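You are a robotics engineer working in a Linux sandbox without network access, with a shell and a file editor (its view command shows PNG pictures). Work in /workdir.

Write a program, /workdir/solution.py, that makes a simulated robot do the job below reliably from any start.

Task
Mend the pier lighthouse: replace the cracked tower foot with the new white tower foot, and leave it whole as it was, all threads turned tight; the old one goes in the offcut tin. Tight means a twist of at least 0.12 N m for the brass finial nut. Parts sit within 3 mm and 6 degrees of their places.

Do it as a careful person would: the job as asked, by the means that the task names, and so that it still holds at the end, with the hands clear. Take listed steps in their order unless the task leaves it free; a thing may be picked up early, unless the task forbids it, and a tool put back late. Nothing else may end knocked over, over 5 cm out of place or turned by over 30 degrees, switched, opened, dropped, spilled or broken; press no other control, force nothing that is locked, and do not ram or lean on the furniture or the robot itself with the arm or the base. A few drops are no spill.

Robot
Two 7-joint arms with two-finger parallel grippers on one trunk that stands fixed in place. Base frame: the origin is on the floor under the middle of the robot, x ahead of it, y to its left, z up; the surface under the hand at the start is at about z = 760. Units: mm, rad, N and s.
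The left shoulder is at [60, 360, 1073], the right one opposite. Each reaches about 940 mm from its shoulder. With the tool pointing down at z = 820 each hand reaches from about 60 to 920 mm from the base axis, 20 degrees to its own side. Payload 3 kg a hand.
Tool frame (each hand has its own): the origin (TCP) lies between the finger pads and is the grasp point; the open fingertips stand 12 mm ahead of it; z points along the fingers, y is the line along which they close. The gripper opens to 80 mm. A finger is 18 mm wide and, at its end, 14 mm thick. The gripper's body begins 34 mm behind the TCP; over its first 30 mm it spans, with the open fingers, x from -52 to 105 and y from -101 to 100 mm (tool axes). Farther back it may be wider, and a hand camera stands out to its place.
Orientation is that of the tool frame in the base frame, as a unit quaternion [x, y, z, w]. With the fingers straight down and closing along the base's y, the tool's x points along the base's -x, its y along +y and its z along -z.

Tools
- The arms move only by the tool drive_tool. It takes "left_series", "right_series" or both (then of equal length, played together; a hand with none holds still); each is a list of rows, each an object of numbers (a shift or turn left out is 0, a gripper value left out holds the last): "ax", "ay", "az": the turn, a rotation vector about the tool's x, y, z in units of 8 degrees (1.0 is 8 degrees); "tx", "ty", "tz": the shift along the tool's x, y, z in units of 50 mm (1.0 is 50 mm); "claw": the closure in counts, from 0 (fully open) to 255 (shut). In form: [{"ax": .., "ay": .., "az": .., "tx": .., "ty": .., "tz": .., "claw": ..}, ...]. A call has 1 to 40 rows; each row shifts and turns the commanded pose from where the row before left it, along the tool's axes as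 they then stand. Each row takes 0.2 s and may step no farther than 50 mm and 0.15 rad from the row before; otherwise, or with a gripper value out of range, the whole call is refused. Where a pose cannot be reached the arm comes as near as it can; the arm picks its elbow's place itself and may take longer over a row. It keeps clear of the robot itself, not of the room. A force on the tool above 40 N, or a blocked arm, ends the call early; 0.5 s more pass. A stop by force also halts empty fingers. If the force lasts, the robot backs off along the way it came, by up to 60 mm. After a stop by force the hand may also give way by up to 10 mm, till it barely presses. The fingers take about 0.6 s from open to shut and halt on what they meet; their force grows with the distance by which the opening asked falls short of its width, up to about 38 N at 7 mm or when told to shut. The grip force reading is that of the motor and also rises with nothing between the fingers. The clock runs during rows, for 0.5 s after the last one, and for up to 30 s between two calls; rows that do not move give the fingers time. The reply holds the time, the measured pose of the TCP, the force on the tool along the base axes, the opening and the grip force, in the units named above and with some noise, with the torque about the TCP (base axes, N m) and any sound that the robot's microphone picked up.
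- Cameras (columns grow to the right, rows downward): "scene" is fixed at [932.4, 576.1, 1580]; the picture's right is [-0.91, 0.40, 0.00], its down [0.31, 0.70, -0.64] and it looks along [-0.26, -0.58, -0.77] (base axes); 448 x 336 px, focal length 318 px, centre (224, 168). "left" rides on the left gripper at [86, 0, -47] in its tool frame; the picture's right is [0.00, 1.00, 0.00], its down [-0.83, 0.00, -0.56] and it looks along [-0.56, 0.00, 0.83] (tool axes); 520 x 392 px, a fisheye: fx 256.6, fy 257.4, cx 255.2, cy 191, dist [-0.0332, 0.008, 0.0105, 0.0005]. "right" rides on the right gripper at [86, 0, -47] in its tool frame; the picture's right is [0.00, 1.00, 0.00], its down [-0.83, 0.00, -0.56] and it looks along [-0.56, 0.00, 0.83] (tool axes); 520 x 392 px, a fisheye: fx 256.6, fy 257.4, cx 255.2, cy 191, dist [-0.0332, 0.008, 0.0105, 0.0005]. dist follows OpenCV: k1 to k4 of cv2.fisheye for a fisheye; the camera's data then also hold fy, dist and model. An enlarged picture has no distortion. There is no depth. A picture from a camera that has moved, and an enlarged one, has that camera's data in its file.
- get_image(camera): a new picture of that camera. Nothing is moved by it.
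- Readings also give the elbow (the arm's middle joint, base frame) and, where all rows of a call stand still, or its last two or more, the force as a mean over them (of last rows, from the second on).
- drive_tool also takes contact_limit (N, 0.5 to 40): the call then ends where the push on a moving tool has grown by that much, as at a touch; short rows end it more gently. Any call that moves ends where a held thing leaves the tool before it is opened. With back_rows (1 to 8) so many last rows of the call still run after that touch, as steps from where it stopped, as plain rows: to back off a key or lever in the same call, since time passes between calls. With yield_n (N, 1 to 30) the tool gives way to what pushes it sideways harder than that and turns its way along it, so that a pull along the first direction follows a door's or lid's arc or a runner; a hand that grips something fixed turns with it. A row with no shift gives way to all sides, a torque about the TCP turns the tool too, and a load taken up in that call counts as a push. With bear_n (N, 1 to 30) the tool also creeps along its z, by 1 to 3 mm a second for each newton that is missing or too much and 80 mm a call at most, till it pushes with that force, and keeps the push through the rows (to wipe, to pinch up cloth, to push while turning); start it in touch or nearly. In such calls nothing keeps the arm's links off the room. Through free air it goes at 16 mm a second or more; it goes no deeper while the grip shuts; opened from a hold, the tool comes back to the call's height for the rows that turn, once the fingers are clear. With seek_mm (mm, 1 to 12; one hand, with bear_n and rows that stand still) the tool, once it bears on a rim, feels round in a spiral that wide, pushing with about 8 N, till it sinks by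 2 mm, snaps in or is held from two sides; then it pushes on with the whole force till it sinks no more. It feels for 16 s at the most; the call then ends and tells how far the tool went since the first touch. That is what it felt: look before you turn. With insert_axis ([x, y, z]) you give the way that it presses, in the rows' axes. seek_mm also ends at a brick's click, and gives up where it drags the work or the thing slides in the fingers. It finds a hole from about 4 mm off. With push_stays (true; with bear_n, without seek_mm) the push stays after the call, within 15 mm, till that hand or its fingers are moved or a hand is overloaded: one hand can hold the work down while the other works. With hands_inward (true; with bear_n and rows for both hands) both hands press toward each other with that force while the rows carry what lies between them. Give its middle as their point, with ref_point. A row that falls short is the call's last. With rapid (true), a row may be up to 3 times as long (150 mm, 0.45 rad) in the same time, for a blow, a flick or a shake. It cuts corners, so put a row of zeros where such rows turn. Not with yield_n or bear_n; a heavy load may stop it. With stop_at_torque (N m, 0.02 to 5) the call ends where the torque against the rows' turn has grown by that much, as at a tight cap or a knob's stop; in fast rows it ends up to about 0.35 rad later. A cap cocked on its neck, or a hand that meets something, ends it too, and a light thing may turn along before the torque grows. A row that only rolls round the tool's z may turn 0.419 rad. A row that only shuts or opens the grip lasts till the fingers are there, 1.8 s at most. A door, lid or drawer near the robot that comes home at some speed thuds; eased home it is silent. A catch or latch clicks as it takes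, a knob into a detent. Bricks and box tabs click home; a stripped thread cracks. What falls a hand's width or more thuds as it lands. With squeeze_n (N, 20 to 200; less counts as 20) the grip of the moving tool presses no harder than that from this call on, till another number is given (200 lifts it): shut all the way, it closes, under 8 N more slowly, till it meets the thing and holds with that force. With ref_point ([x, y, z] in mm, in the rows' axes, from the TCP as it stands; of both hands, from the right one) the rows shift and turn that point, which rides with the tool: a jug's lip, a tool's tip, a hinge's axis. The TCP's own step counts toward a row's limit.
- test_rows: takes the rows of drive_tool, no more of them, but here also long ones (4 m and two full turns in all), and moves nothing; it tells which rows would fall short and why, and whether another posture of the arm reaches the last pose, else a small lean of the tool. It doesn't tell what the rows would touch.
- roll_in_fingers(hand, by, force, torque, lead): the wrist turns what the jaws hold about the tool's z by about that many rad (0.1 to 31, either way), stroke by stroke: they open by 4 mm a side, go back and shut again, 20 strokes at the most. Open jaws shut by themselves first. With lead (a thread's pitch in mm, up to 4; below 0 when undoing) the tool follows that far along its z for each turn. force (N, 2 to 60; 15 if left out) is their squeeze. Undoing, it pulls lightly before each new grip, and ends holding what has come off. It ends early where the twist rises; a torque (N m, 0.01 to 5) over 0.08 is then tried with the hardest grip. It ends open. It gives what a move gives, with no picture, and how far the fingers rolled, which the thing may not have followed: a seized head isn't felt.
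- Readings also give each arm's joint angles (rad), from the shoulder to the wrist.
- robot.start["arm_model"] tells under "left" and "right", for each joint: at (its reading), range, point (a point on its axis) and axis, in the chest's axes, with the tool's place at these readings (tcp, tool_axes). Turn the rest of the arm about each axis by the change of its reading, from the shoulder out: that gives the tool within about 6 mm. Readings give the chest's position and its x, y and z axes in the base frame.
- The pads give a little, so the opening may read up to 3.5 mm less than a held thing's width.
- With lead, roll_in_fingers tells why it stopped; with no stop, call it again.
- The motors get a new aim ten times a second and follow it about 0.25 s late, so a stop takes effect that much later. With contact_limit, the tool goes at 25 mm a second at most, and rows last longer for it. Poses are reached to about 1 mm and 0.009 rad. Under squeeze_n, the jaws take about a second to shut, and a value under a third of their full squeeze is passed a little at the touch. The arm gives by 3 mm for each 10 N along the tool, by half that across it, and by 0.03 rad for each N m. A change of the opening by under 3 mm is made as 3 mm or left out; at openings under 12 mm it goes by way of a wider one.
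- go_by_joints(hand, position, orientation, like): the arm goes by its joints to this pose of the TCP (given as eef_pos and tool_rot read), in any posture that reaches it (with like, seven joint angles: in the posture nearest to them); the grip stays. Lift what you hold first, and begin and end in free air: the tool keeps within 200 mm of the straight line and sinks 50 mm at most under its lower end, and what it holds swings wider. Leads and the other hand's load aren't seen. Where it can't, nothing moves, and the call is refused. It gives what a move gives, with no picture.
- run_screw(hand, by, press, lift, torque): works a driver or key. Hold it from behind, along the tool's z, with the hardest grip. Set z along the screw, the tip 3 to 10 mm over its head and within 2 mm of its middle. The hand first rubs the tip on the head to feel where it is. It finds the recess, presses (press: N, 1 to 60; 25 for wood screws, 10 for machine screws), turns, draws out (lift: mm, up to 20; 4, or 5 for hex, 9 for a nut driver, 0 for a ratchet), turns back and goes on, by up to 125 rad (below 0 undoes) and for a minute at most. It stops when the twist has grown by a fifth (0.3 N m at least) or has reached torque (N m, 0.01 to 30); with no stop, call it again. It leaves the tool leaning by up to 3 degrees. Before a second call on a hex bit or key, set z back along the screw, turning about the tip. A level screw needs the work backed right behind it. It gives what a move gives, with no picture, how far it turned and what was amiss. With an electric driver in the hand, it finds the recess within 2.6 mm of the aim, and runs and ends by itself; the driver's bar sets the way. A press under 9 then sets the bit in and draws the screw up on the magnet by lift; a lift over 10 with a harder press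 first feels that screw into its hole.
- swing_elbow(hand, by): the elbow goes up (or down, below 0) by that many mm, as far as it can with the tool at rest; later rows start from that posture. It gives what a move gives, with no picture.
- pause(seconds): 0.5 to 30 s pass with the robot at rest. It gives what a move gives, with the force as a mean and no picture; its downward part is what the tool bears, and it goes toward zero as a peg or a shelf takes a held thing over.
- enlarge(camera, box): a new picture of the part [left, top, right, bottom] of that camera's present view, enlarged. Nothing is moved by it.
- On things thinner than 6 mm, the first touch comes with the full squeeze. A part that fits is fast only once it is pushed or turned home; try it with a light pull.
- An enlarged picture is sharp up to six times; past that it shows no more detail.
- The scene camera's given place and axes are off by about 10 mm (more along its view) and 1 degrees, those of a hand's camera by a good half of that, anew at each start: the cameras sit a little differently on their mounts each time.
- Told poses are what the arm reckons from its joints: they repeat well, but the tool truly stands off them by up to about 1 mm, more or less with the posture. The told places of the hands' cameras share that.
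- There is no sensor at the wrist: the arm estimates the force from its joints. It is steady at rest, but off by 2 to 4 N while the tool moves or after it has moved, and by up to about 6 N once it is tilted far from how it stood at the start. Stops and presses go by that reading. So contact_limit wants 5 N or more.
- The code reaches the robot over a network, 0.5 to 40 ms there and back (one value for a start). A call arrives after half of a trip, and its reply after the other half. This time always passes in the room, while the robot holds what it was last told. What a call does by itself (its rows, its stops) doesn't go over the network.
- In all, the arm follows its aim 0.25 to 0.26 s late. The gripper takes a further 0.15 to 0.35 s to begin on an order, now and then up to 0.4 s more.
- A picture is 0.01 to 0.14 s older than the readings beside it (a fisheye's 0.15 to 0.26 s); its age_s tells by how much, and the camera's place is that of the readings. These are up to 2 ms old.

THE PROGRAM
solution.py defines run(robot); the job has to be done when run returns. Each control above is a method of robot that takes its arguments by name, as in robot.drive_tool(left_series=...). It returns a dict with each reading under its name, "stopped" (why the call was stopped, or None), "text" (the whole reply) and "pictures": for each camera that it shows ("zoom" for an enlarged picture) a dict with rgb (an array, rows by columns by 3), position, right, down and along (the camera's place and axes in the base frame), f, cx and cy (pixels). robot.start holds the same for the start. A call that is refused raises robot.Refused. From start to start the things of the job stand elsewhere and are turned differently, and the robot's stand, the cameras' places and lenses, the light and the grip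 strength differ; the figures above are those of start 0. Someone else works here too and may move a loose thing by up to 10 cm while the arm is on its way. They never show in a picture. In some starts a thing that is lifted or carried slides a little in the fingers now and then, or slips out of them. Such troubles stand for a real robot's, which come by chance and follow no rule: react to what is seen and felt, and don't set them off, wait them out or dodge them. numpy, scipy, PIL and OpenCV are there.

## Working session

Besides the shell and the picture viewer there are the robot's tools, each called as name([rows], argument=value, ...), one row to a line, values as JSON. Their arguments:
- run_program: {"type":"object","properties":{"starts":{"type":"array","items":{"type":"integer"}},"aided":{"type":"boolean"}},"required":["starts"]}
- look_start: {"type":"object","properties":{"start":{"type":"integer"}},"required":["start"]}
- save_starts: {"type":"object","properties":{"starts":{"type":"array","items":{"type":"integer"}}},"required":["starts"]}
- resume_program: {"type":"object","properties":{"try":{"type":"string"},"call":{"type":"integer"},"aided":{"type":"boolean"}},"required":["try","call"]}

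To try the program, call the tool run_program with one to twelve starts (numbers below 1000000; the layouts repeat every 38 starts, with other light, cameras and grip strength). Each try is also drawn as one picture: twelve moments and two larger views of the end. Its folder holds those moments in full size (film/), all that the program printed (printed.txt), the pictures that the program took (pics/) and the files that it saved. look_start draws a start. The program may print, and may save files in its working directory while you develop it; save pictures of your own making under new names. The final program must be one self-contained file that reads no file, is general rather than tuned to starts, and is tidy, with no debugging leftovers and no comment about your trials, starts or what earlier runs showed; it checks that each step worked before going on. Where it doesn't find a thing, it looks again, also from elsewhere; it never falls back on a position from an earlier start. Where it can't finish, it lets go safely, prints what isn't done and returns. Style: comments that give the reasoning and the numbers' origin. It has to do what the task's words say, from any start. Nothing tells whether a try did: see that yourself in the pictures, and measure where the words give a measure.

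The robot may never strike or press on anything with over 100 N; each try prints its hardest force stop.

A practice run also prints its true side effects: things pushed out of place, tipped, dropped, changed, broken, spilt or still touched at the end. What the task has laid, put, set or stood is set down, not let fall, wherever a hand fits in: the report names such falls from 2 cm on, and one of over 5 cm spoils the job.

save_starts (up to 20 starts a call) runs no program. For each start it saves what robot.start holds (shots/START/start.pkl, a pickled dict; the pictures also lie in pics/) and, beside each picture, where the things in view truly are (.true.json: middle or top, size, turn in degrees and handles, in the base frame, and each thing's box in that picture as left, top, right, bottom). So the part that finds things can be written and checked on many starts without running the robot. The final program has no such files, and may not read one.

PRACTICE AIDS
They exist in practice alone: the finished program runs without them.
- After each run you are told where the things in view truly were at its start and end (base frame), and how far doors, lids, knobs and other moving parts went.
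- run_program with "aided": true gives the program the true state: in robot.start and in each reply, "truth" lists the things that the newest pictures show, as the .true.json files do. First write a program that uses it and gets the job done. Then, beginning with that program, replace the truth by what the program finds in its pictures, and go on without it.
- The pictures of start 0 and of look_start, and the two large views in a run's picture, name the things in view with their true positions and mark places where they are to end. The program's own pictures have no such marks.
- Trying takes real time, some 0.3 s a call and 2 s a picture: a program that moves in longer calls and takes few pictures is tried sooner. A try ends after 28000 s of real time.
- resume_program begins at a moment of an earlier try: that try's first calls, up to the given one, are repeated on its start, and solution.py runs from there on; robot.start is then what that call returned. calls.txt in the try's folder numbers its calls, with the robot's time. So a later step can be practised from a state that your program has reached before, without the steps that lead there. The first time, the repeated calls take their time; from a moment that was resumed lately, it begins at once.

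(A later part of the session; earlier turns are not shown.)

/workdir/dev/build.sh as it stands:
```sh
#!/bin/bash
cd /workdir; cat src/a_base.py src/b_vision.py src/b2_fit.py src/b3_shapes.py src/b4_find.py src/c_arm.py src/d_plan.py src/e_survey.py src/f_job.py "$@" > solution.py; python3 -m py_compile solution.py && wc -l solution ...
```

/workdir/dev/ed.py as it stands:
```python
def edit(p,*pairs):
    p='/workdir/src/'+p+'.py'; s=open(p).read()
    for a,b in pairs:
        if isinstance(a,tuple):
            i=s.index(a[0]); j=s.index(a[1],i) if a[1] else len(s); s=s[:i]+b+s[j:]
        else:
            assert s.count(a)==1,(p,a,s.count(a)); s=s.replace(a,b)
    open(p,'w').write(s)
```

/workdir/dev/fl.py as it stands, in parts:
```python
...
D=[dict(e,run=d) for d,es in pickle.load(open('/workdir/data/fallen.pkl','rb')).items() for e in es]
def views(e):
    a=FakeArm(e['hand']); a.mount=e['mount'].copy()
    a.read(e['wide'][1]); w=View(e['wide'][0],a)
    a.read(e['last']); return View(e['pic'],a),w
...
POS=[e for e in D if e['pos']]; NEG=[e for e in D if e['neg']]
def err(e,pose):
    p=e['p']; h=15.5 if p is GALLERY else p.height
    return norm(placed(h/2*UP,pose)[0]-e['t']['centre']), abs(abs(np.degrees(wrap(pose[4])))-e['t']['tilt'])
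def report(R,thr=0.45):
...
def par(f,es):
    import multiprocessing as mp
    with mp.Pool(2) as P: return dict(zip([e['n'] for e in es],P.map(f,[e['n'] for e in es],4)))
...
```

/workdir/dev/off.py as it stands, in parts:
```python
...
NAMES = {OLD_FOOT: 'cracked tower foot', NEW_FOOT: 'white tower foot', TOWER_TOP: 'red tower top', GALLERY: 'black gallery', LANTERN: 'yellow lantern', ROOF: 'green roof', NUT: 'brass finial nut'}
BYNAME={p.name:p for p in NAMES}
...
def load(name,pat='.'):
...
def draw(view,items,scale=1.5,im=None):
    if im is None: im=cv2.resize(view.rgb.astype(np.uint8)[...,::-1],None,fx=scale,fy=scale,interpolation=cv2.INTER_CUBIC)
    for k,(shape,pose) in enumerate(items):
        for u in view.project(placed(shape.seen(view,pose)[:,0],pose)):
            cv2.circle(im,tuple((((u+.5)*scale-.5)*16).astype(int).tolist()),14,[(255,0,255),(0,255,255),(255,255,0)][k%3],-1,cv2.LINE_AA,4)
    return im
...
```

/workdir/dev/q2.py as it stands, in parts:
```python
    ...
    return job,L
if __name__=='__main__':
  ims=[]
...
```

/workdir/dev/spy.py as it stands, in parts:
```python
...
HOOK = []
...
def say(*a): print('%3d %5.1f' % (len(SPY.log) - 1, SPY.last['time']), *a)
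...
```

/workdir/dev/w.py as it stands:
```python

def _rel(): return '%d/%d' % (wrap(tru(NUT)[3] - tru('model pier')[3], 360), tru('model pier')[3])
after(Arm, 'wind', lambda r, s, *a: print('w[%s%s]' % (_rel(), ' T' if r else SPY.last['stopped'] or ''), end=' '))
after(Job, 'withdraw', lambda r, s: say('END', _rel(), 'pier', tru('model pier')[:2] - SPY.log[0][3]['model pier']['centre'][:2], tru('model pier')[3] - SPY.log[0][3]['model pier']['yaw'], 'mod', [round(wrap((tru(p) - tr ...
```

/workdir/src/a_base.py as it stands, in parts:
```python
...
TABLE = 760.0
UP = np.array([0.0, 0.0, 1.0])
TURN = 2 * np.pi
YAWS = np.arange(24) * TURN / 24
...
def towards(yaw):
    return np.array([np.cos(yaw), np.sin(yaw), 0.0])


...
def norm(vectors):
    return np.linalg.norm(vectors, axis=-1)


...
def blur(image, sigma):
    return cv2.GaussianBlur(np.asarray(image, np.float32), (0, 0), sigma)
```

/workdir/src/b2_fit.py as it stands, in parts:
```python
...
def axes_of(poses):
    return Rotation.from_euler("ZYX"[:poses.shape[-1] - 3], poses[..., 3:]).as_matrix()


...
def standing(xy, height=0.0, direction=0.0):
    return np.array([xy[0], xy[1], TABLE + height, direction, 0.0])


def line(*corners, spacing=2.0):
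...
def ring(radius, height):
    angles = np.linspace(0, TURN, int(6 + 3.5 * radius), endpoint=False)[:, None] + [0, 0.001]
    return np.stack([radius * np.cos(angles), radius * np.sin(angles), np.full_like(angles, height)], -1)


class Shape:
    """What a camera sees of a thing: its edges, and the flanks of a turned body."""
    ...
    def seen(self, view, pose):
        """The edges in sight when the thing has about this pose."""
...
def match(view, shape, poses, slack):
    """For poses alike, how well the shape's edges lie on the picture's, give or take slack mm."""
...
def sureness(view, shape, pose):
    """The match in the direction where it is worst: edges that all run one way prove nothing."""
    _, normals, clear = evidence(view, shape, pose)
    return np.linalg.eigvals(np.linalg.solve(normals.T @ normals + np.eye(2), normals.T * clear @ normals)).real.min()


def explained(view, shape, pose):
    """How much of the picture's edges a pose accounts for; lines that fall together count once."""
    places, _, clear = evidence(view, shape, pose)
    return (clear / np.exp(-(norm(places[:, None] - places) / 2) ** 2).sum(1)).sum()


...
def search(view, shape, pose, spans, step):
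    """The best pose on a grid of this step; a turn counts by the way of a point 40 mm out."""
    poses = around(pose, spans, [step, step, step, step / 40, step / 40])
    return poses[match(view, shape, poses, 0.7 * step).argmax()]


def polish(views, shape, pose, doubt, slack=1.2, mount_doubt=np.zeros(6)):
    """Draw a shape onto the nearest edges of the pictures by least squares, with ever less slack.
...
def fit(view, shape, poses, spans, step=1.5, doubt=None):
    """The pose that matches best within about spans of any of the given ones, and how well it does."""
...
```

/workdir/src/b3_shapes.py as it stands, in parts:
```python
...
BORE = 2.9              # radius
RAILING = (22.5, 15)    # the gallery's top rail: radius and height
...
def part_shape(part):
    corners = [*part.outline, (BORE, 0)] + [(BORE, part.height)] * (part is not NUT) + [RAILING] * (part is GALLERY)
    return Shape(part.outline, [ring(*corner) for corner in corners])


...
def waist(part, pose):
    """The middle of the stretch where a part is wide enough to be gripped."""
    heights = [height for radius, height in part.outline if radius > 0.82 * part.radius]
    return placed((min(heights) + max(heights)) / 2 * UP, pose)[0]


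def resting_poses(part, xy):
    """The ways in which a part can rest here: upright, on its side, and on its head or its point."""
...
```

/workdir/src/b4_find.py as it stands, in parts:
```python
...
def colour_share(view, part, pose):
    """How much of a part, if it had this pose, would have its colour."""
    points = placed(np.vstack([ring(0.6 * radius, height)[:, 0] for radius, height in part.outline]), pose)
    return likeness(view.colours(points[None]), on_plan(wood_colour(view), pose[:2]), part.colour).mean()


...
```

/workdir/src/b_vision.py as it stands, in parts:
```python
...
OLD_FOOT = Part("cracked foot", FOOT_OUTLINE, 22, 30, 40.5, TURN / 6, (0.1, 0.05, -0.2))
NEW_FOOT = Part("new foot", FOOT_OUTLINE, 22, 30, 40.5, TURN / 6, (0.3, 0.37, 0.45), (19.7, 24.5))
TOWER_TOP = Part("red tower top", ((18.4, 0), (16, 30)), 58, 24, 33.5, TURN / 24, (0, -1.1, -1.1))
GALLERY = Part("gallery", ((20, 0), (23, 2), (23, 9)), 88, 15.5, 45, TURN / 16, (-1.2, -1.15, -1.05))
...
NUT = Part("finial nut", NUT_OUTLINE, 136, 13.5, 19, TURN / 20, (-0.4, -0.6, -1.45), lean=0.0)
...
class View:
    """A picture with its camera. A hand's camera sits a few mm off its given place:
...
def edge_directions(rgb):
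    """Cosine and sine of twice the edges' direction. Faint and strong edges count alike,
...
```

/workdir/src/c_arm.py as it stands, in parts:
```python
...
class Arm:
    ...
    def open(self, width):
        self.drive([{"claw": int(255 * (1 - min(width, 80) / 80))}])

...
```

```bash
cd /workdir; export OMP_NUM_THREADS=1 OPENBLAS_NUM_THREADS=1; cat > dev/fl2.py <<'E'
from fl import *
var=sys.argv[1]
def rest(part,xy):
    side={NEW_FOOT:97,OLD_FOOT:97,TOWER_TOP:95}.get(part,90)
    ways=[(0,0),(0,np.pi)]+[(yaw,np.radians(t)) for yaw in YAWS for t in ([side,134] if part is NUT else [side])]
    poses=[]
    for direction,tilt in ways:
        lowest=min(h*np.cos(tilt)-r*np.sin(tilt) for r,h in [*part.outline]+[RAILING]*(part is GALLERY))
        pose=np.array([0,0,TABLE-lowest,direction,tilt]); poses.append(pose+[*(xy-waist(part,pose)[:2]),0,0,0])
    return poses
def shape_of(p):
    s=part_shape(p)
    if p is NUT and 'k' in var:
        s=Shape(p.outline,[ring(*c) for c in [*p.outline[1:],(3.3,0)]]+[line(10*towards(a)+2.5*UP,10*towards(a)+10.5*UP,spacing=3) for a in np.arange(20)*TURN/20])
    return s
if 'c' in var:
    old=View.edge_field
    def ef(s,spread):
        f=old(s,spread); k=('c',round(spread,1))
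        if spread<2: return f
        if k not in s.fields: s.fields[k]=f/np.maximum(norm(f),1)[...,None]
        return s.fields[k]
    View.edge_field=ef
def f(n):
    e=D[n]; v,w=views(e); p=e['p']; s=shape_of(p); out=[]
    for pose in rest(p,e['xy']):
        r=search(v,s,pose,(15,15,0,0,0),2.5); m=match(v,s,r[None],1.75)[0]
        q=polish([v],s,r,(5,5,0,0.2,0),2.5)
        out.append((q,m,sureness(v,s,q),explained(v,s,q),match(v,s,q[None],0.3)[0]))
    return out
if __name__=='__main__':
    t=time.time()
    es=[e for e in POS+NEG[::3] if re.search(sys.argv[2],e['part']) and (e['part']!='new foot' or e['n']%6==0 or e['t'] and e['t']['tilt']>9)]
    R=par(f,es); print(len(es),time.time()-t); pickle.dump(R,open('/workdir/data/fl_%s.pkl'%var,'wb'))
    for name,key in (('sure',lambda c:c[2]),('expl',lambda c:c[3]),('both',lambda c:max(c[2],0)*c[3])):
        print(name); report({n:(lambda c:(c[0],c[2]))(max(cs,key=key)) for n,cs in R.items()})
E
cd dev; python3 fl2.py a 'nut|roof|gall' | cut -c1-170
```

```text
219 206.61117601394653
sure
finial nut       -1 n= 28 right   0 sure   0 wrongsure  0 right  wrong [0.25 0.26 0.28] 
finial nut        0 n= 20 right  16 sure  15 wrongsure  0 right [0.3  0.56 0.61] wrong [0.3  0.31 0.39] [357 358 414 443]
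finial nut       90 n= 24 right  24 sure  12 wrongsure  0 right [0.3  0.39 0.45] wrong [] []
finial nut      135 n= 58 right  58 sure  36 wrongsure  0 right [0.23 0.42 0.48] wrong [] []
finial nut      180 n=  3 right   0 sure   0 wrongsure  3 right  wrong [0.49 0.5  0.55] [594 595 596]
gallery          -1 n=  5 right   0 sure   0 wrongsure  0 right  wrong [0.05 0.06 0.1 ] 
gallery           0 n= 19 right  19 sure  18 wrongsure  0 right [0.39 0.61 0.64] wrong [] []
gallery          90 n=  6 right   6 sure   5 wrongsure  0 right [0.36 0.59 0.63] wrong [] []
gallery         180 n=  7 right   7 sure   7 wrongsure  0 right [0.51 0.54 0.55] wrong [] []
roof              0 n= 25 right  21 sure  21 wrongsure  0 right [0.76 0.81 0.84] wrong [0.28 0.28 0.28] [368 455 565 598]
roof            180 n= 24 right  24 sure  24 wrongsure  0 right [0.76 0.83 0.84] wrong [] []
expl
finial nut       -1 n= 28 right   0 sure   0 wrongsure  0 right  wrong [0.25 0.26 0.27] 
finial nut        0 n= 20 right  16 sure  15 wrongsure  0 right [0.3  0.56 0.61] wrong [0.26 0.3  0.38] [357 358 414 443]
finial nut       90 n= 24 right  23 sure  12 wrongsure  0 right [0.32 0.4  0.45] wrong [0.19] [511]
finial nut      135 n= 58 right  57 sure  36 wrongsure  0 right [0.22 0.42 0.48] wrong [0.3] [276]
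finial nut      180 n=  3 right   0 sure   0 wrongsure  3 right  wrong [0.47 0.5  0.55] [594 595 596]
gallery          -1 n=  5 right   0 sure   0 wrongsure  0 right  wrong [-0.01  0.04  0.09] 
gallery           0 n= 19 right  19 sure  18 wrongsure  0 right [0.39 0.61 0.64] wrong [] []
gallery          90 n=  6 right   6 sure   5 wrongsure  0 right [0.36 0.59 0.63] wrong [] []
gallery         180 n=  7 right   7 sure   7 wrongsure  0 right [0.51 0.54 0.55] wrong [] []
roof              0 n= 25 right  21 sure  21 wrongsure  0 right [0.76 0.81 0.84] wrong [0.26 0.28 0.28] [368 455 565 598]
roof            180 n= 24 right  24 sure  24 wrongsure  0 right [0.76 0.83 0.84] wrong [] []
both
finial nut       -1 n= 28 right   0 sure   0 wrongsure  0 right  wrong [0.25 0.26 0.27] 
finial nut        0 n= 20 right  16 sure  15 wrongsure  0 right [0.3  0.56 0.61] wrong [0.28 0.31 0.39] [357 358 414 443]
finial nut       90 n= 24 right  24 sure  12 wrongsure  0 right [0.3  0.39 0.45] wrong [] []
finial nut      135 n= 58 right  57 sure  36 wrongsure  0 right [0.22 0.42 0.48] wrong [0.3] [276]
finial nut      180 n=  3 right   0 sure   0 wrongsure  3 right  wrong [0.47 0.5  0.55] [594 595 596]
gallery          -1 n=  5 right   0 sure   0 wrongsure  0 right  wrong [0.05 0.06 0.09] 
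gallery           0 n= 19 right  19 sure  18 wrongsure  0 right [0.39 0.61 0.64] wrong [] []
gallery          90 n=  6 right   6 sure   5 wrongsure  0 right [0.36 0.59 0.63] wrong [] []
gallery         180 n=  7 right   7 sure   7 wrongsure  0 right [0.51 0.54 0.55] wrong [] []
roof              0 n= 25 right  21 sure  21 wrongsure  0 right [0.76 0.81 0.84] wrong [0.28 0.28 0.28] [368 455 565 598]
roof            180 n= 24 right  24 sure  24 wrongsure  0 right [0.76 0.83 0.84] wrong [] []
```

```bash
cd /workdir/dev; export OMP_NUM_THREADS=1 OPENBLAS_NUM_THREADS=1; python3 - <<'E'
from fl import *
R=pickle.load(open('/workdir/data/fl_a.pkl','rb'))
ims=[]
for n in [357,358,414,443,368,455,565,598]:
    e=D[n]; v,w=views(e); s=part_shape(e['p'])
    print(n,e['xy'],e['t']['centre'],R[n][0][0],np.array(R[n][0][1:]),len(s.seen(v,standing(e['xy']))),len(s.seen(v,standing(e['t']['centre']))),v.gap)
    ims.append(cv2.resize(draw(v,[(s,R[n][0][0]),(s,standing(e['t']['centre']))],1.0),(380,380)))
cv2.imwrite('v/fa.png',np.vstack([np.hstack(ims[:4]),np.hstack(ims[4:])]))
E
```

```text
357 [ 502.99 -109.97] [511.0, -109.0, 770.0] [511.03 -94.49 760.    -0.     0.  ] [0.81 0.06 4.93 0.19] 101 100 79.4
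358 [ 575.94 -183.1 ] [577.0, -182.0, 770.0] [ 574.05 -173.05  760.     -0.      0.  ] [0.74 0.27 8.24 0.3 ] 99 99 80.1
414 [ 310.44 -180.63] [314.0, -181.0, 770.0] [ 313.99 -175.72  760.      0.      0.  ] [0.84 0.2  8.11 0.3 ] 100 101 79.9
443 [ 649.77 -182.58] [656.0, -182.0, 770.0] [ 653.88 -175.52  760.     -0.      0.  ] [0.67 0.19 6.69 0.24] 100 100 79.7
368 [367.24  41.1 ] [372.0, 37.0, 767.0] [370.83  49.1  760.     0.     0.  ] [ 1.04  0.24 12.06  0.26] 140 140 79.8
455 [ 425.34 -274.59] [429.0, -283.0, 767.0] [ 428.37 -273.84  760.      0.      0.  ] [ 1.14  0.28 13.21  0.3 ] 140 140 80.0
565 [355.61  23.64] [358.0, 20.0, 767.0] [356.48  32.1  760.     0.     0.  ] [ 1.09  0.24 12.32  0.28] 140 140 79.6
598 [ 460.35 -114.74] [457.0, -122.0, 767.0] [ 455.01 -112.68  760.     -0.      0.  ] [0.87 0.18 9.46 0.22] 140 140 79.9
```

View /workdir/dev/v/fa.png

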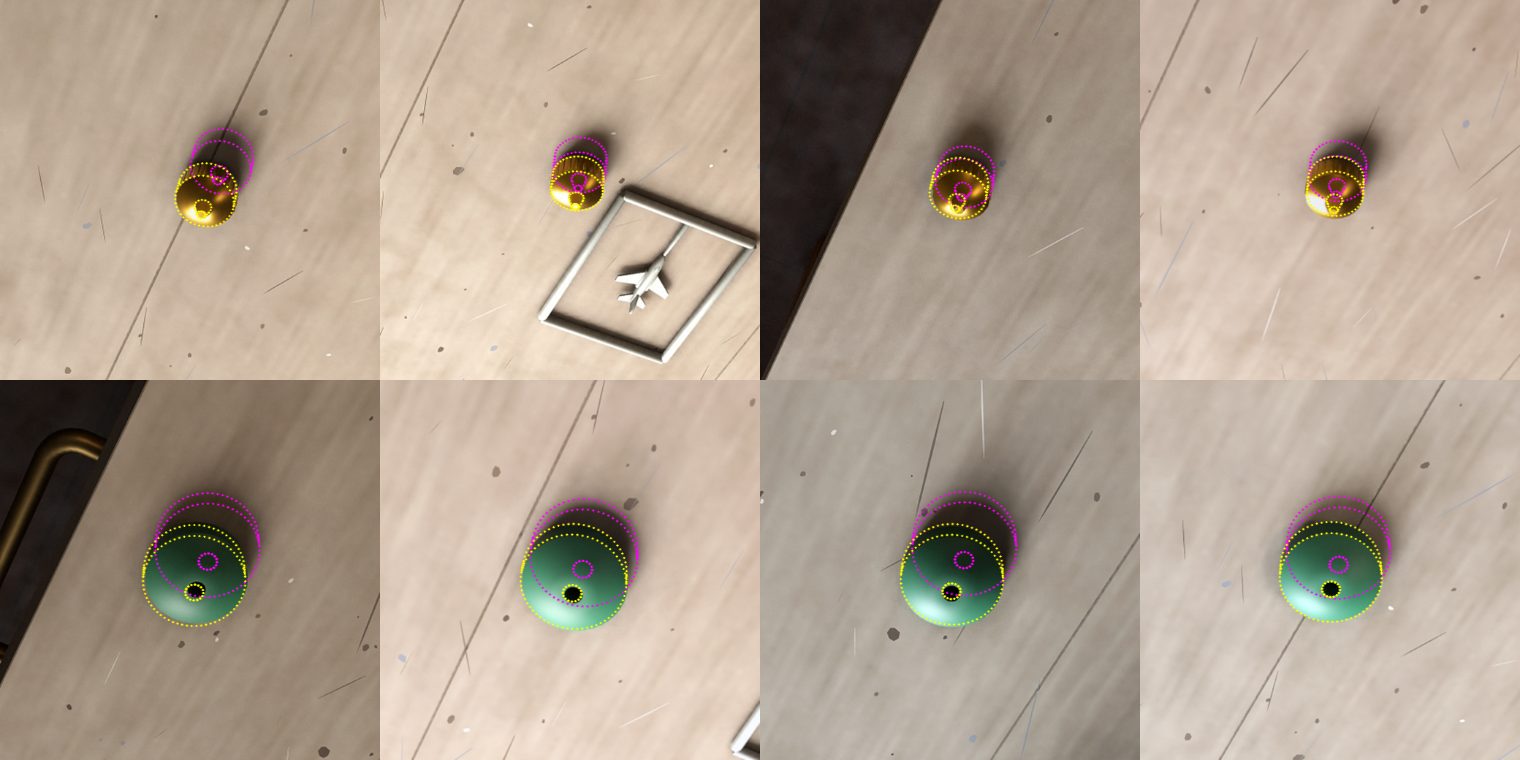

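```bash
cd /workdir/dev; export OMP_NUM_THREADS=1 OPENBLAS_NUM_THREADS=1; cat > fl3.py <<'E'
# rough stage only: rank of the true pose under field variants
from fl import *
sys.argv=['','a']
from fl2 import rest
A=pickle.load(open('/workdir/data/fl_a.pkl','rb'))
def true(n):
    e=D[n]
    if e['t']['tilt']<10: return standing(e['t']['centre'])
    cs=[c for c in A[n] if err(e,c[0])[0]<4 and err(e,c[0])[1]<14]
    return max(cs,key=lambda c:c[2])[0] if cs else None
def mk(var):
    def ef(s,spread):
        spread=round(spread,1)
        if not s.fields: s.fields[0]=edge_directions(s.rgb)
        if spread not in s.fields:
            f=blur(s.fields[0],spread)
            if 'd' in var: f=f-0.8*blur(s.fields[0],2.5*spread)
            f=f*np.hypot(spread,1)/2.5
            if 'c' in var: f=f/np.maximum(norm(f),1)[...,None]
            if 'C' in var: f=f/np.maximum(norm(f),0.6)[...,None]
            s.fields[spread]=f.astype(np.float32)
        return s.fields[spread]
    return ef
VARS=[('a',2.5),('c',2.5),('C',2.5),('d',2.5),('dC',2.5),('a',1.5),('c',1.5),('d',1.5),('a',1),('c',1)]
def f(n):
    e=D[n]; p=e['p']; s=part_shape(p); T=true(n); out=[]
    if T is None: return None
    for var,step in VARS:
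        View.edge_field=mk(var); v,w=views(e)
        r=[search(v,s,q,(15,15,0,0,0),step) for q in rest(p,e['xy'])]; m=np.array([match(v,s,q[None],0.7*step)[0] for q in r])
        good=[norm(waist(p,q)-waist(p,T))<3.5 and axes_of(q)[:,2]@axes_of(T)[:,2]>np.cos(0.3) for q in r]
        o=np.argsort(-m); g=np.array(good)[o]; out.append(g.argmax() if g.any() else 99)
    return out
t=time.time(); es=[e for e in POS if e['n'] in A and (e['t']['tilt']<10 or e['n']%2)]
R=par(f,es); print(len(es),time.time()-t)
K=np.array([r for r in R.values() if r])
for j,v in enumerate(VARS): print(v,[int((K[:,j]<k).sum()) for k in (1,3,6,10,20,99)],len(K))
E
timeout 570 python3 fl3.py
```

```text
123 326.5196750164032
('a', 2.5) [47, 71, 77, 83, 101, 113] 122
('c', 2.5) [62, 79, 83, 93, 111, 119] 122
('C', 2.5) [71, 78, 84, 93, 111, 117] 122
('d', 2.5) [70, 86, 98, 105, 118, 119] 122
('dC', 2.5) [79, 93, 104, 110, 120, 121] 122
('a', 1.5) [93, 102, 104, 107, 119, 121] 122
('c', 1.5) [97, 103, 105, 109, 119, 121] 122
('d', 1.5) [115, 120, 122, 122, 122, 122] 122
('a', 1) [112, 115, 118, 120, 122, 122] 122
('c', 1) [113, 117, 119, 120, 122, 122] 122
```

```bash
cd /workdir/dev; export OMP_NUM_THREADS=1 OPENBLAS_NUM_THREADS=1; python3 - <<'E'
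from ed import edit
edit('b2_fit',(("    scores = np.array([match","    return max(((pose, sure"),"""    rough.sort(key=lambda pose: -match(view, shape, pose[None], 0.7 * step)[0])
    fine = [polish([view], shape, pose, doubt or spans, step) for pose in rough[:12]]
"""))
edit('b3_shapes',(("def resting_poses","def true_heading"),'''def resting_poses(part, xy):
    """The ways in which a part can rest here: upright, on its head, or on a long side of its outline's hull."""
    corners = np.array([*part.outline] + [RAILING] * (part is GALLERY))
    ways = [(0, 0), (0, np.pi)]
    for low, high in combinations(corners, 2):
        out = np.array([high[1] - low[1], low[0] - high[0]])
        if norm(out) > 5 and ((corners - low) @ out).max() < 0.01:
            ways += [(yaw, np.arctan2(out[0], -out[1])) for yaw in YAWS]
    poses = []
    for direction, tilt in ways:
        pose = np.array([0, 0, TABLE + (corners @ [np.sin(tilt), -np.cos(tilt)]).max(), direction, tilt])
        poses.append(pose + [*(xy - waist(part, pose)[:2]), 0, 0, 0])
    return poses


'''))
edit('a_base',("from dataclasses import dataclass\n","from dataclasses import dataclass\nfrom itertools import combinations\n"))
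edit('e_survey',("(15, 15, 0, 0, 0), 2.5, (5, 5, 2, 0.2, 0.1))","(15, 15, 0, 0, 0), 1.0, (5, 5, 0.5, 0.2, 0))"))
E
cat > fl1.py <<'E'
from fl import *
def f(n):
    e=D[n]; v,w=views(e); p=e['p']
    return fit(v,part_shape(p),resting_poses(p,e['xy']),(15,15,0,0,0),1.0,(5,5,0,0.2,0))
for p in NAMES: print(p.name,sorted({round(q[4]*57.3) for q in resting_poses(p,np.zeros(2))}))
t=time.time(); R=par(f,POS+NEG); print(len(POS),len(NEG),time.time()-t); report(R); pickle.dump(R,open('/workdir/data/flB.pkl','wb'))
E
timeout 575 python3 fl1.py
```

```text
cracked foot [0, 90, 97, 180]
new foot [0, 90, 97, 180]
red tower top [0, 95, 180]
gallery [0, 90, 95, 180]
lantern [0, 90, 180]
roof [0, 90, 153, 180]
finial nut [0, 90, 134, 180]
369 224 545.6674342155457
cracked foot     -1 n=  1 right   0 sure   0 wrongsure  0 right  wrong [0.12] 
cracked foot      0 n=  4 right   4 sure   4 wrongsure  0 right [0.6  0.6  0.62] wrong [] []
finial nut       -1 n= 83 right   0 sure   0 wrongsure  0 right  wrong [0.27 0.28 0.32] 
finial nut        0 n= 20 right  20 sure  19 wrongsure  0 right [0.3  0.56 0.6 ] wrong [] []
finial nut       90 n= 24 right  23 sure  12 wrongsure  0 right [0.32 0.4  0.45] wrong [0.19] [511]
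finial nut      135 n= 58 right  58 sure  37 wrongsure  0 right [0.23 0.42 0.48] wrong [] []
finial nut      180 n=  3 right   0 sure   0 wrongsure  3 right  wrong [0.49 0.5  0.55] [594 595 596]
gallery          -1 n= 13 right   0 sure   0 wrongsure  0 right  wrong [0.15 0.16 0.18] 
gallery           0 n= 19 right  19 sure  18 wrongsure  0 right [0.39 0.61 0.64] wrong [] []
gallery          90 n=  6 right   6 sure   5 wrongsure  0 right [0.27 0.59 0.63] wrong [] []
gallery         180 n=  7 right   7 sure   7 wrongsure  0 right [0.51 0.54 0.55] wrong [] []
lantern          -1 n=  1 right   0 sure   0 wrongsure  0 right  wrong [-0.] 
lantern           0 n= 10 right  10 sure  10 wrongsure  0 right [0.65 0.7  0.72] wrong [] []
lantern          90 n=  7 right   7 sure   7 wrongsure  0 right [0.59 0.6  0.65] wrong [] []
lantern         180 n= 15 right  15 sure  15 wrongsure  0 right [0.67 0.72 0.75] wrong [] []
new foot         -1 n=108 right   0 sure   0 wrongsure  0 right  wrong [0.23 0.24 0.29] 
new foot          0 n=112 right 109 sure 105 wrongsure  0 right [0.27 0.72 0.75] wrong [0.17 0.2  0.25] [147 161 189]
new foot         90 n=  6 right   6 sure   5 wrongsure  0 right [0.41 0.56 0.61] wrong [] []
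red tower top    -1 n= 18 right   0 sure   0 wrongsure  0 right  wrong [0.19 0.19 0.2 ] 
red tower top     0 n= 16 right  16 sure  16 wrongsure  0 right [0.78 0.83 0.86] wrong [] []
red tower top    90 n=  4 right   4 sure   4 wrongsure  0 right [0.71 0.8  0.84] wrong [] []
red tower top   180 n=  9 right   9 sure   9 wrongsure  0 right [0.76 0.8  0.82] wrong [] []
roof              0 n= 25 right  25 sure  25 wrongsure  0 right [0.76 0.81 0.83] wrong [] []
roof            180 n= 24 right  24 sure  24 wrongsure  0 right [0.76 0.83 0.84] wrong [] []
```

```bash
cd /workdir/dev; export OMP_NUM_THREADS=1 OPENBLAS_NUM_THREADS=1; cat > fl4.py <<'E'
from fl import *
R=pickle.load(open('/workdir/data/flB.pkl','rb'))
def f(n):
    e=D[n]; v,w=views(e); p=e['p']; pose,sc=R[n]; s=part_shape(p)
    q=polish([v],s,pose,(2,2,2,0.1,0.05),0.6)
    return colour_share(w,p,pose),sureness(v,s,q),q
C=par(f,[e for e in POS+NEG if R[e['n']][1]>0.17]); pickle.dump(C,open('/workdir/data/flC.pkl','wb'))
for part in BYNAME:
    P=np.array([(R[n][1],*C[n][:2],n) for n in C if D[n]['part']==part and D[n]['pos']]); N=np.array([(R[n][1],*C[n][:2],n) for n in C if D[n]['part']==part and D[n]['neg']]).reshape(-1,4)
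    print(part,'pos colour',np.percentile(P[:,1],[0,5,25,50]),'neg colour',np.sort(N[:,1])[-4:],len(N))
    print('   weak',[tuple(np.round(x,2).tolist()) for x in P[P[:,0]<0.45][:9]])
E
python3 fl4.py | cut -c1-330
```

```text
cracked foot pos colour [0.52 0.53 0.6  0.65] neg colour [] 0
   weak []
new foot pos colour [0.   0.32 0.69 0.74] neg colour [0.29 0.46 0.6  0.63] 19
   weak [(0.34, 0.5, 0.34, 18.0), (0.35, 0.44, 0.36, 111.0), (0.17, 0.0, 0.23, 147.0), (0.2, 0.0, 0.23, 161.0), (0.25, 0.0, 0.24, 189.0), (0.27, 0.38, 0.28, 221.0), (0.27, 0.38, 0.27, 239.0), (0.41, 0.32, 0.48, 411.0)]
red tower top pos colour [0.02 0.24 0.8  0.87] neg colour [0.57 0.57 0.57 0.58] 12
   weak []
gallery pos colour [0.21 0.55 0.92 0.97] neg colour [0.01] 1
   weak [(0.39, 0.98, 0.55, 501.0), (0.27, 0.83, 0.28, 542.0)]
lantern pos colour [0.18 0.26 0.56 0.63] neg colour [] 0
   weak []
roof pos colour [0.44 0.53 0.73 0.9 ] neg colour [] 0
   weak []
finial nut pos colour [0.19 0.33 0.48 0.6 ] neg colour [0.23 0.29 0.55 0.6 ] 30
   weak [(0.42, 0.4, 0.44, 253.0), (0.44, 0.7, 0.44, 260.0), (0.33, 0.26, 0.36, 276.0), (0.31, 0.43, 0.32, 284.0), (0.42, 0.39, 0.43, 347.0), (0.38, 0.45, 0.41, 354.0), (0.42, 0.64, 0.43, 355.0), (0.43, 0.49, 0.44, 356.0), (0.38, 0.48, 0.4, 390.0)]
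```

```bash
cd /workdir/dev; export OMP_NUM_THREADS=1 OPENBLAS_NUM_THREADS=1; cat > fl5.py <<'E'
from fl import *
B=pickle.load(open('/workdir/data/flB.pkl','rb'))
O=NUT.outline
kn=[line(10*towards(a)+2.5*UP,10*towards(a)+10.5*UP,spacing=4.1) for a in np.arange(20)*TURN/20]
SH={'now':part_shape(NUT),'no7.6':Shape(O,[ring(*c) for c in [*O[1:],(BORE,0)]]),'no7.6 b3.4':Shape(O,[ring(*c) for c in [*O[1:],(3.4,0)]]),
    'knurl':Shape(O,[ring(*c) for c in [*O[1:],(3.4,0)]]+kn),'knurl+7.6':Shape(O,part_shape(NUT).edges+kn)}
es=[e for e in POS+NEG if e['p'] is NUT and (e['pos'] or B[e['n']][1]>0.2)]
for name,s in SH.items():
    def f(n):
        e=D[n]; v,w=views(e)
        if e['neg'] or n in (594,595,596,511): return fit(v,s,resting_poses(NUT,e['xy']),(15,15,0,0,0),1.0,(5,5,0,0.2,0))
        q=polish([v],s,B[n][0],(5,5,0,0.2,0),1.0); return q,sureness(v,s,q)
    R=par(f,es); print(name); report(R)
    G={}
    for n in R:
        if D[n]['pos'] and D[n]['t']['tilt']>10: G.setdefault((D[n]['run'],*D[n]['t']['centre']),[]).append(R[n][1])
    print(np.sort([max(g) for g in G.values()])[:8])
E
timeout 575 python3 fl5.py | cut -c1-150
```

```text
now
finial nut       -1 n= 13 right   0 sure   0 wrongsure  0 right  wrong [0.27 0.28 0.32] 
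finial nut        0 n= 20 right  20 sure  19 wrongsure  0 right [0.3  0.56 0.6 ] wrong [] []
finial nut       90 n= 24 right  23 sure  12 wrongsure  0 right [0.32 0.4  0.46] wrong [0.19] [511]
finial nut      135 n= 58 right  58 sure  37 wrongsure  0 right [0.23 0.42 0.48] wrong [] []
finial nut      180 n=  3 right   0 sure   0 wrongsure  3 right  wrong [0.49 0.5  0.55] [594 595 596]
[0.43 0.44 0.45 0.46 0.5  0.51 0.51 0.51]
no7.6
finial nut       -1 n= 13 right   0 sure   0 wrongsure  0 right  wrong [0.3  0.32 0.35] 
finial nut        0 n= 20 right  20 sure  19 wrongsure  0 right [0.3  0.56 0.6 ] wrong [] []
finial nut       90 n= 24 right  24 sure  15 wrongsure  0 right [0.27 0.4  0.49] wrong [] []
finial nut      135 n= 58 right  58 sure  50 wrongsure  0 right [0.21 0.49 0.58] wrong [] []
finial nut      180 n=  3 right   0 sure   0 wrongsure  3 right  wrong [0.61 0.62 0.63] [594 595 596]
[0.46 0.49 0.49 0.53 0.53 0.54 0.54 0.55]
no7.6 b3.4
finial nut       -1 n= 13 right   0 sure   0 wrongsure  0 right  wrong [0.28 0.31 0.35] 
finial nut        0 n= 20 right  20 sure  19 wrongsure  0 right [0.3  0.56 0.6 ] wrong [] []
finial nut       90 n= 24 right  24 sure  15 wrongsure  0 right [0.27 0.39 0.49] wrong [] []
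finial nut      135 n= 58 right  58 sure  50 wrongsure  0 right [0.21 0.48 0.57] wrong [] []
finial nut      180 n=  3 right   0 sure   0 wrongsure  3 right  wrong [0.6  0.62 0.67] [594 595 596]
[0.46 0.5  0.5  0.53 0.53 0.54 0.54 0.55]
knurl
finial nut       -1 n= 13 right   0 sure   0 wrongsure  0 right  wrong [0.26 0.34 0.35] 
finial nut        0 n= 20 right  20 sure  19 wrongsure  0 right [0.28 0.51 0.55] wrong [] []
finial nut       90 n= 24 right  24 sure  15 wrongsure  0 right [0.27 0.38 0.47] wrong [] []
finial nut      135 n= 58 right  58 sure  50 wrongsure  0 right [0.14 0.47 0.54] wrong [] []
finial nut      180 n=  3 right   0 sure   0 wrongsure  3 right  wrong [0.5  0.57 0.62] [594 595 596]
[0.45 0.48 0.5  0.5  0.52 0.52 0.53 0.54]
knurl+7.6
finial nut       -1 n= 13 right   0 sure   0 wrongsure  1 right  wrong [0.25 0.32 0.6 ] 
finial nut        0 n= 20 right  20 sure  19 wrongsure  0 right [0.28 0.51 0.55] wrong [] []
finial nut       90 n= 24 right  24 sure  10 wrongsure  0 right [0.31 0.39 0.44] wrong [] []
finial nut      135 n= 58 right  58 sure  33 wrongsure  0 right [0.19 0.43 0.46] wrong [] []
finial nut      180 n=  3 right   0 sure   0 wrongsure  2 right  wrong [0.44 0.49 0.53] [594 595 596]
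[0.43 0.43 0.45 0.45 0.47 0.48 0.49 0.49]
```

```bash
cd /workdir/dev; export OMP_NUM_THREADS=1 OPENBLAS_NUM_THREADS=1; python3 - <<'E'
import pickle,glob,numpy as np,collections
G=collections.defaultdict(list)
for f in sorted(glob.glob('/workdir/runs/*/fits.pkl')):
    if '032_' in f: continue
    for i,fn,tag,pose,sc in pickle.load(open(f,'rb')):
        G[fn+(' tin' if 'find_tin' in tag else '')+(' '+tag.split(':')[1] if fn in('watch_part',) else '')].append(sc)
for k,v in sorted(G.items()): print(k,len(v),np.sort(v)[:14].round(2))
E
```

```text
discard 85 [0.48 0.52 0.52 0.52 0.52 0.54 0.55 0.58 0.59 0.6  0.6  0.6  0.61 0.62]
find_oblong 341 [-0.01  0.02  0.02  0.02  0.02  0.02  0.03  0.03  0.03  0.03  0.04  0.05
  0.05  0.05]
find_oblong tin 126 [0.46 0.53 0.53 0.55 0.55 0.56 0.56 0.56 0.57 0.57 0.58 0.58 0.58 0.58]
find_part 326 [-0.12 -0.06 -0.06 -0.06 -0.04 -0.04 -0.03 -0.03 -0.02 -0.02 -0.02 -0.01
 -0.   -0.  ]
height_on_rod 2882 [-0.02  0.    0.    0.04  0.04  0.05  0.05  0.06  0.07  0.08  0.12  0.2
  0.22  0.26]
held_pose 65 [0.25 0.25 0.35 0.35 0.35 0.36 0.37 0.37 0.38 0.61 0.61 0.61 0.61 0.61]
unscrew 86 [0.48 0.48 0.48 0.49 0.5  0.5  0.5  0.51 0.51 0.51 0.51 0.51 0.52 0.52]
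watch_part cracked foot 135 [-0.02 -0.01  0.56  0.57  0.59  0.6   0.6   0.61  0.61  0.61  0.61  0.62
  0.62  0.62]
watch_part finial nut 171 [0.31 0.56 0.58 0.58 0.58 0.58 0.59 0.59 0.59 0.6  0.6  0.6  0.6  0.6 ]
watch_part gallery 180 [-0.01 -0.01 -0.    0.01  0.25  0.48  0.48  0.5   0.5   0.52  0.52  0.52
  0.52  0.53]
watch_part lantern 194 [-0.01  0.59  0.62  0.62  0.63  0.64  0.64  0.64  0.65  0.65  0.65  0.66
  0.66  0.66]
watch_part new foot 96 [-0.03 -0.03  0.    0.53  0.72  0.74  0.75  0.77  0.77  0.78  0.78  0.8
  0.8   0.8 ]
watch_part red tower top 184 [-0.04 -0.01 -0.01 -0.    0.01  0.05  0.05  0.8   0.8   0.81  0.81  0.81
  0.82  0.82]
watch_part roof 170 [0.09 0.73 0.73 0.76 0.76 0.76 0.76 0.76 0.76 0.76 0.76 0.77 0.77 0.77]
watch_tower 4327 [0.07 0.34 0.36 0.36 0.37 0.39 0.4  0.4  0.41 0.41 0.42 0.42 0.42 0.42]
```

```bash
cd /workdir/dev; python3 - <<'E'
from ed import edit
edit('b3_shapes',(("    corners = [*part.outline, (BORE, 0)]","\n\ndef tower_shape"),'''    corners = [*part.outline, (BORE, part.height)] + [RAILING] * (part is GALLERY)
    if part is NUT:     # its lowest corner is rounded off, and its top is closed
        corners = corners[1:-1]
    return Shape(part.outline, [ring(*corner) for corner in [*corners, (BORE, 0)]])
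'''))
edit('e_survey',("(5, 5, 0.5, 0.2, 0)","(5, 5, 0, 0.2, 0)"),("0.3, 0.45","0.3, 0.4"))
E
cat > fault2.py <<'E'

COUNT = {}
def inject(s, name, k):
    if name != 'drive_tool' or not s.tag.startswith('put_on/thread/approach'): return
    key = [a for a in k if 'series' in a][0]; part = s.tag.split(':')[1]
    if s.log[-1][4] != 'test_rows' or COUNT.get(part, 0) >= {'finial nut': 3, 'roof': 2, 'gallery': 2, 'lantern': 1}.get(part, 0): return
    COUNT[part] = COUNT.get(part, 0) + 1
    rng = np.random.default_rng(len(s.log)); say('DROP', s.tag, s.last[key[:-6] + 'eef_pos'])
    a, b = rng.uniform(-.7, .7), rng.uniform(-.7, .7)
    for rows in ([{'ax': a, 'ay': b}] * 4, [{'claw': 0}], [{'ax': -a, 'ay': -b}] * 4, [{'claw': 255}]): s.r.drive_tool(**{key: rows})
HOOK.append(inject)
E
cd ..; dev/build.sh dev/spy.py dev/w.py dev/fault2.py
```

```text
1445 solution.py
```

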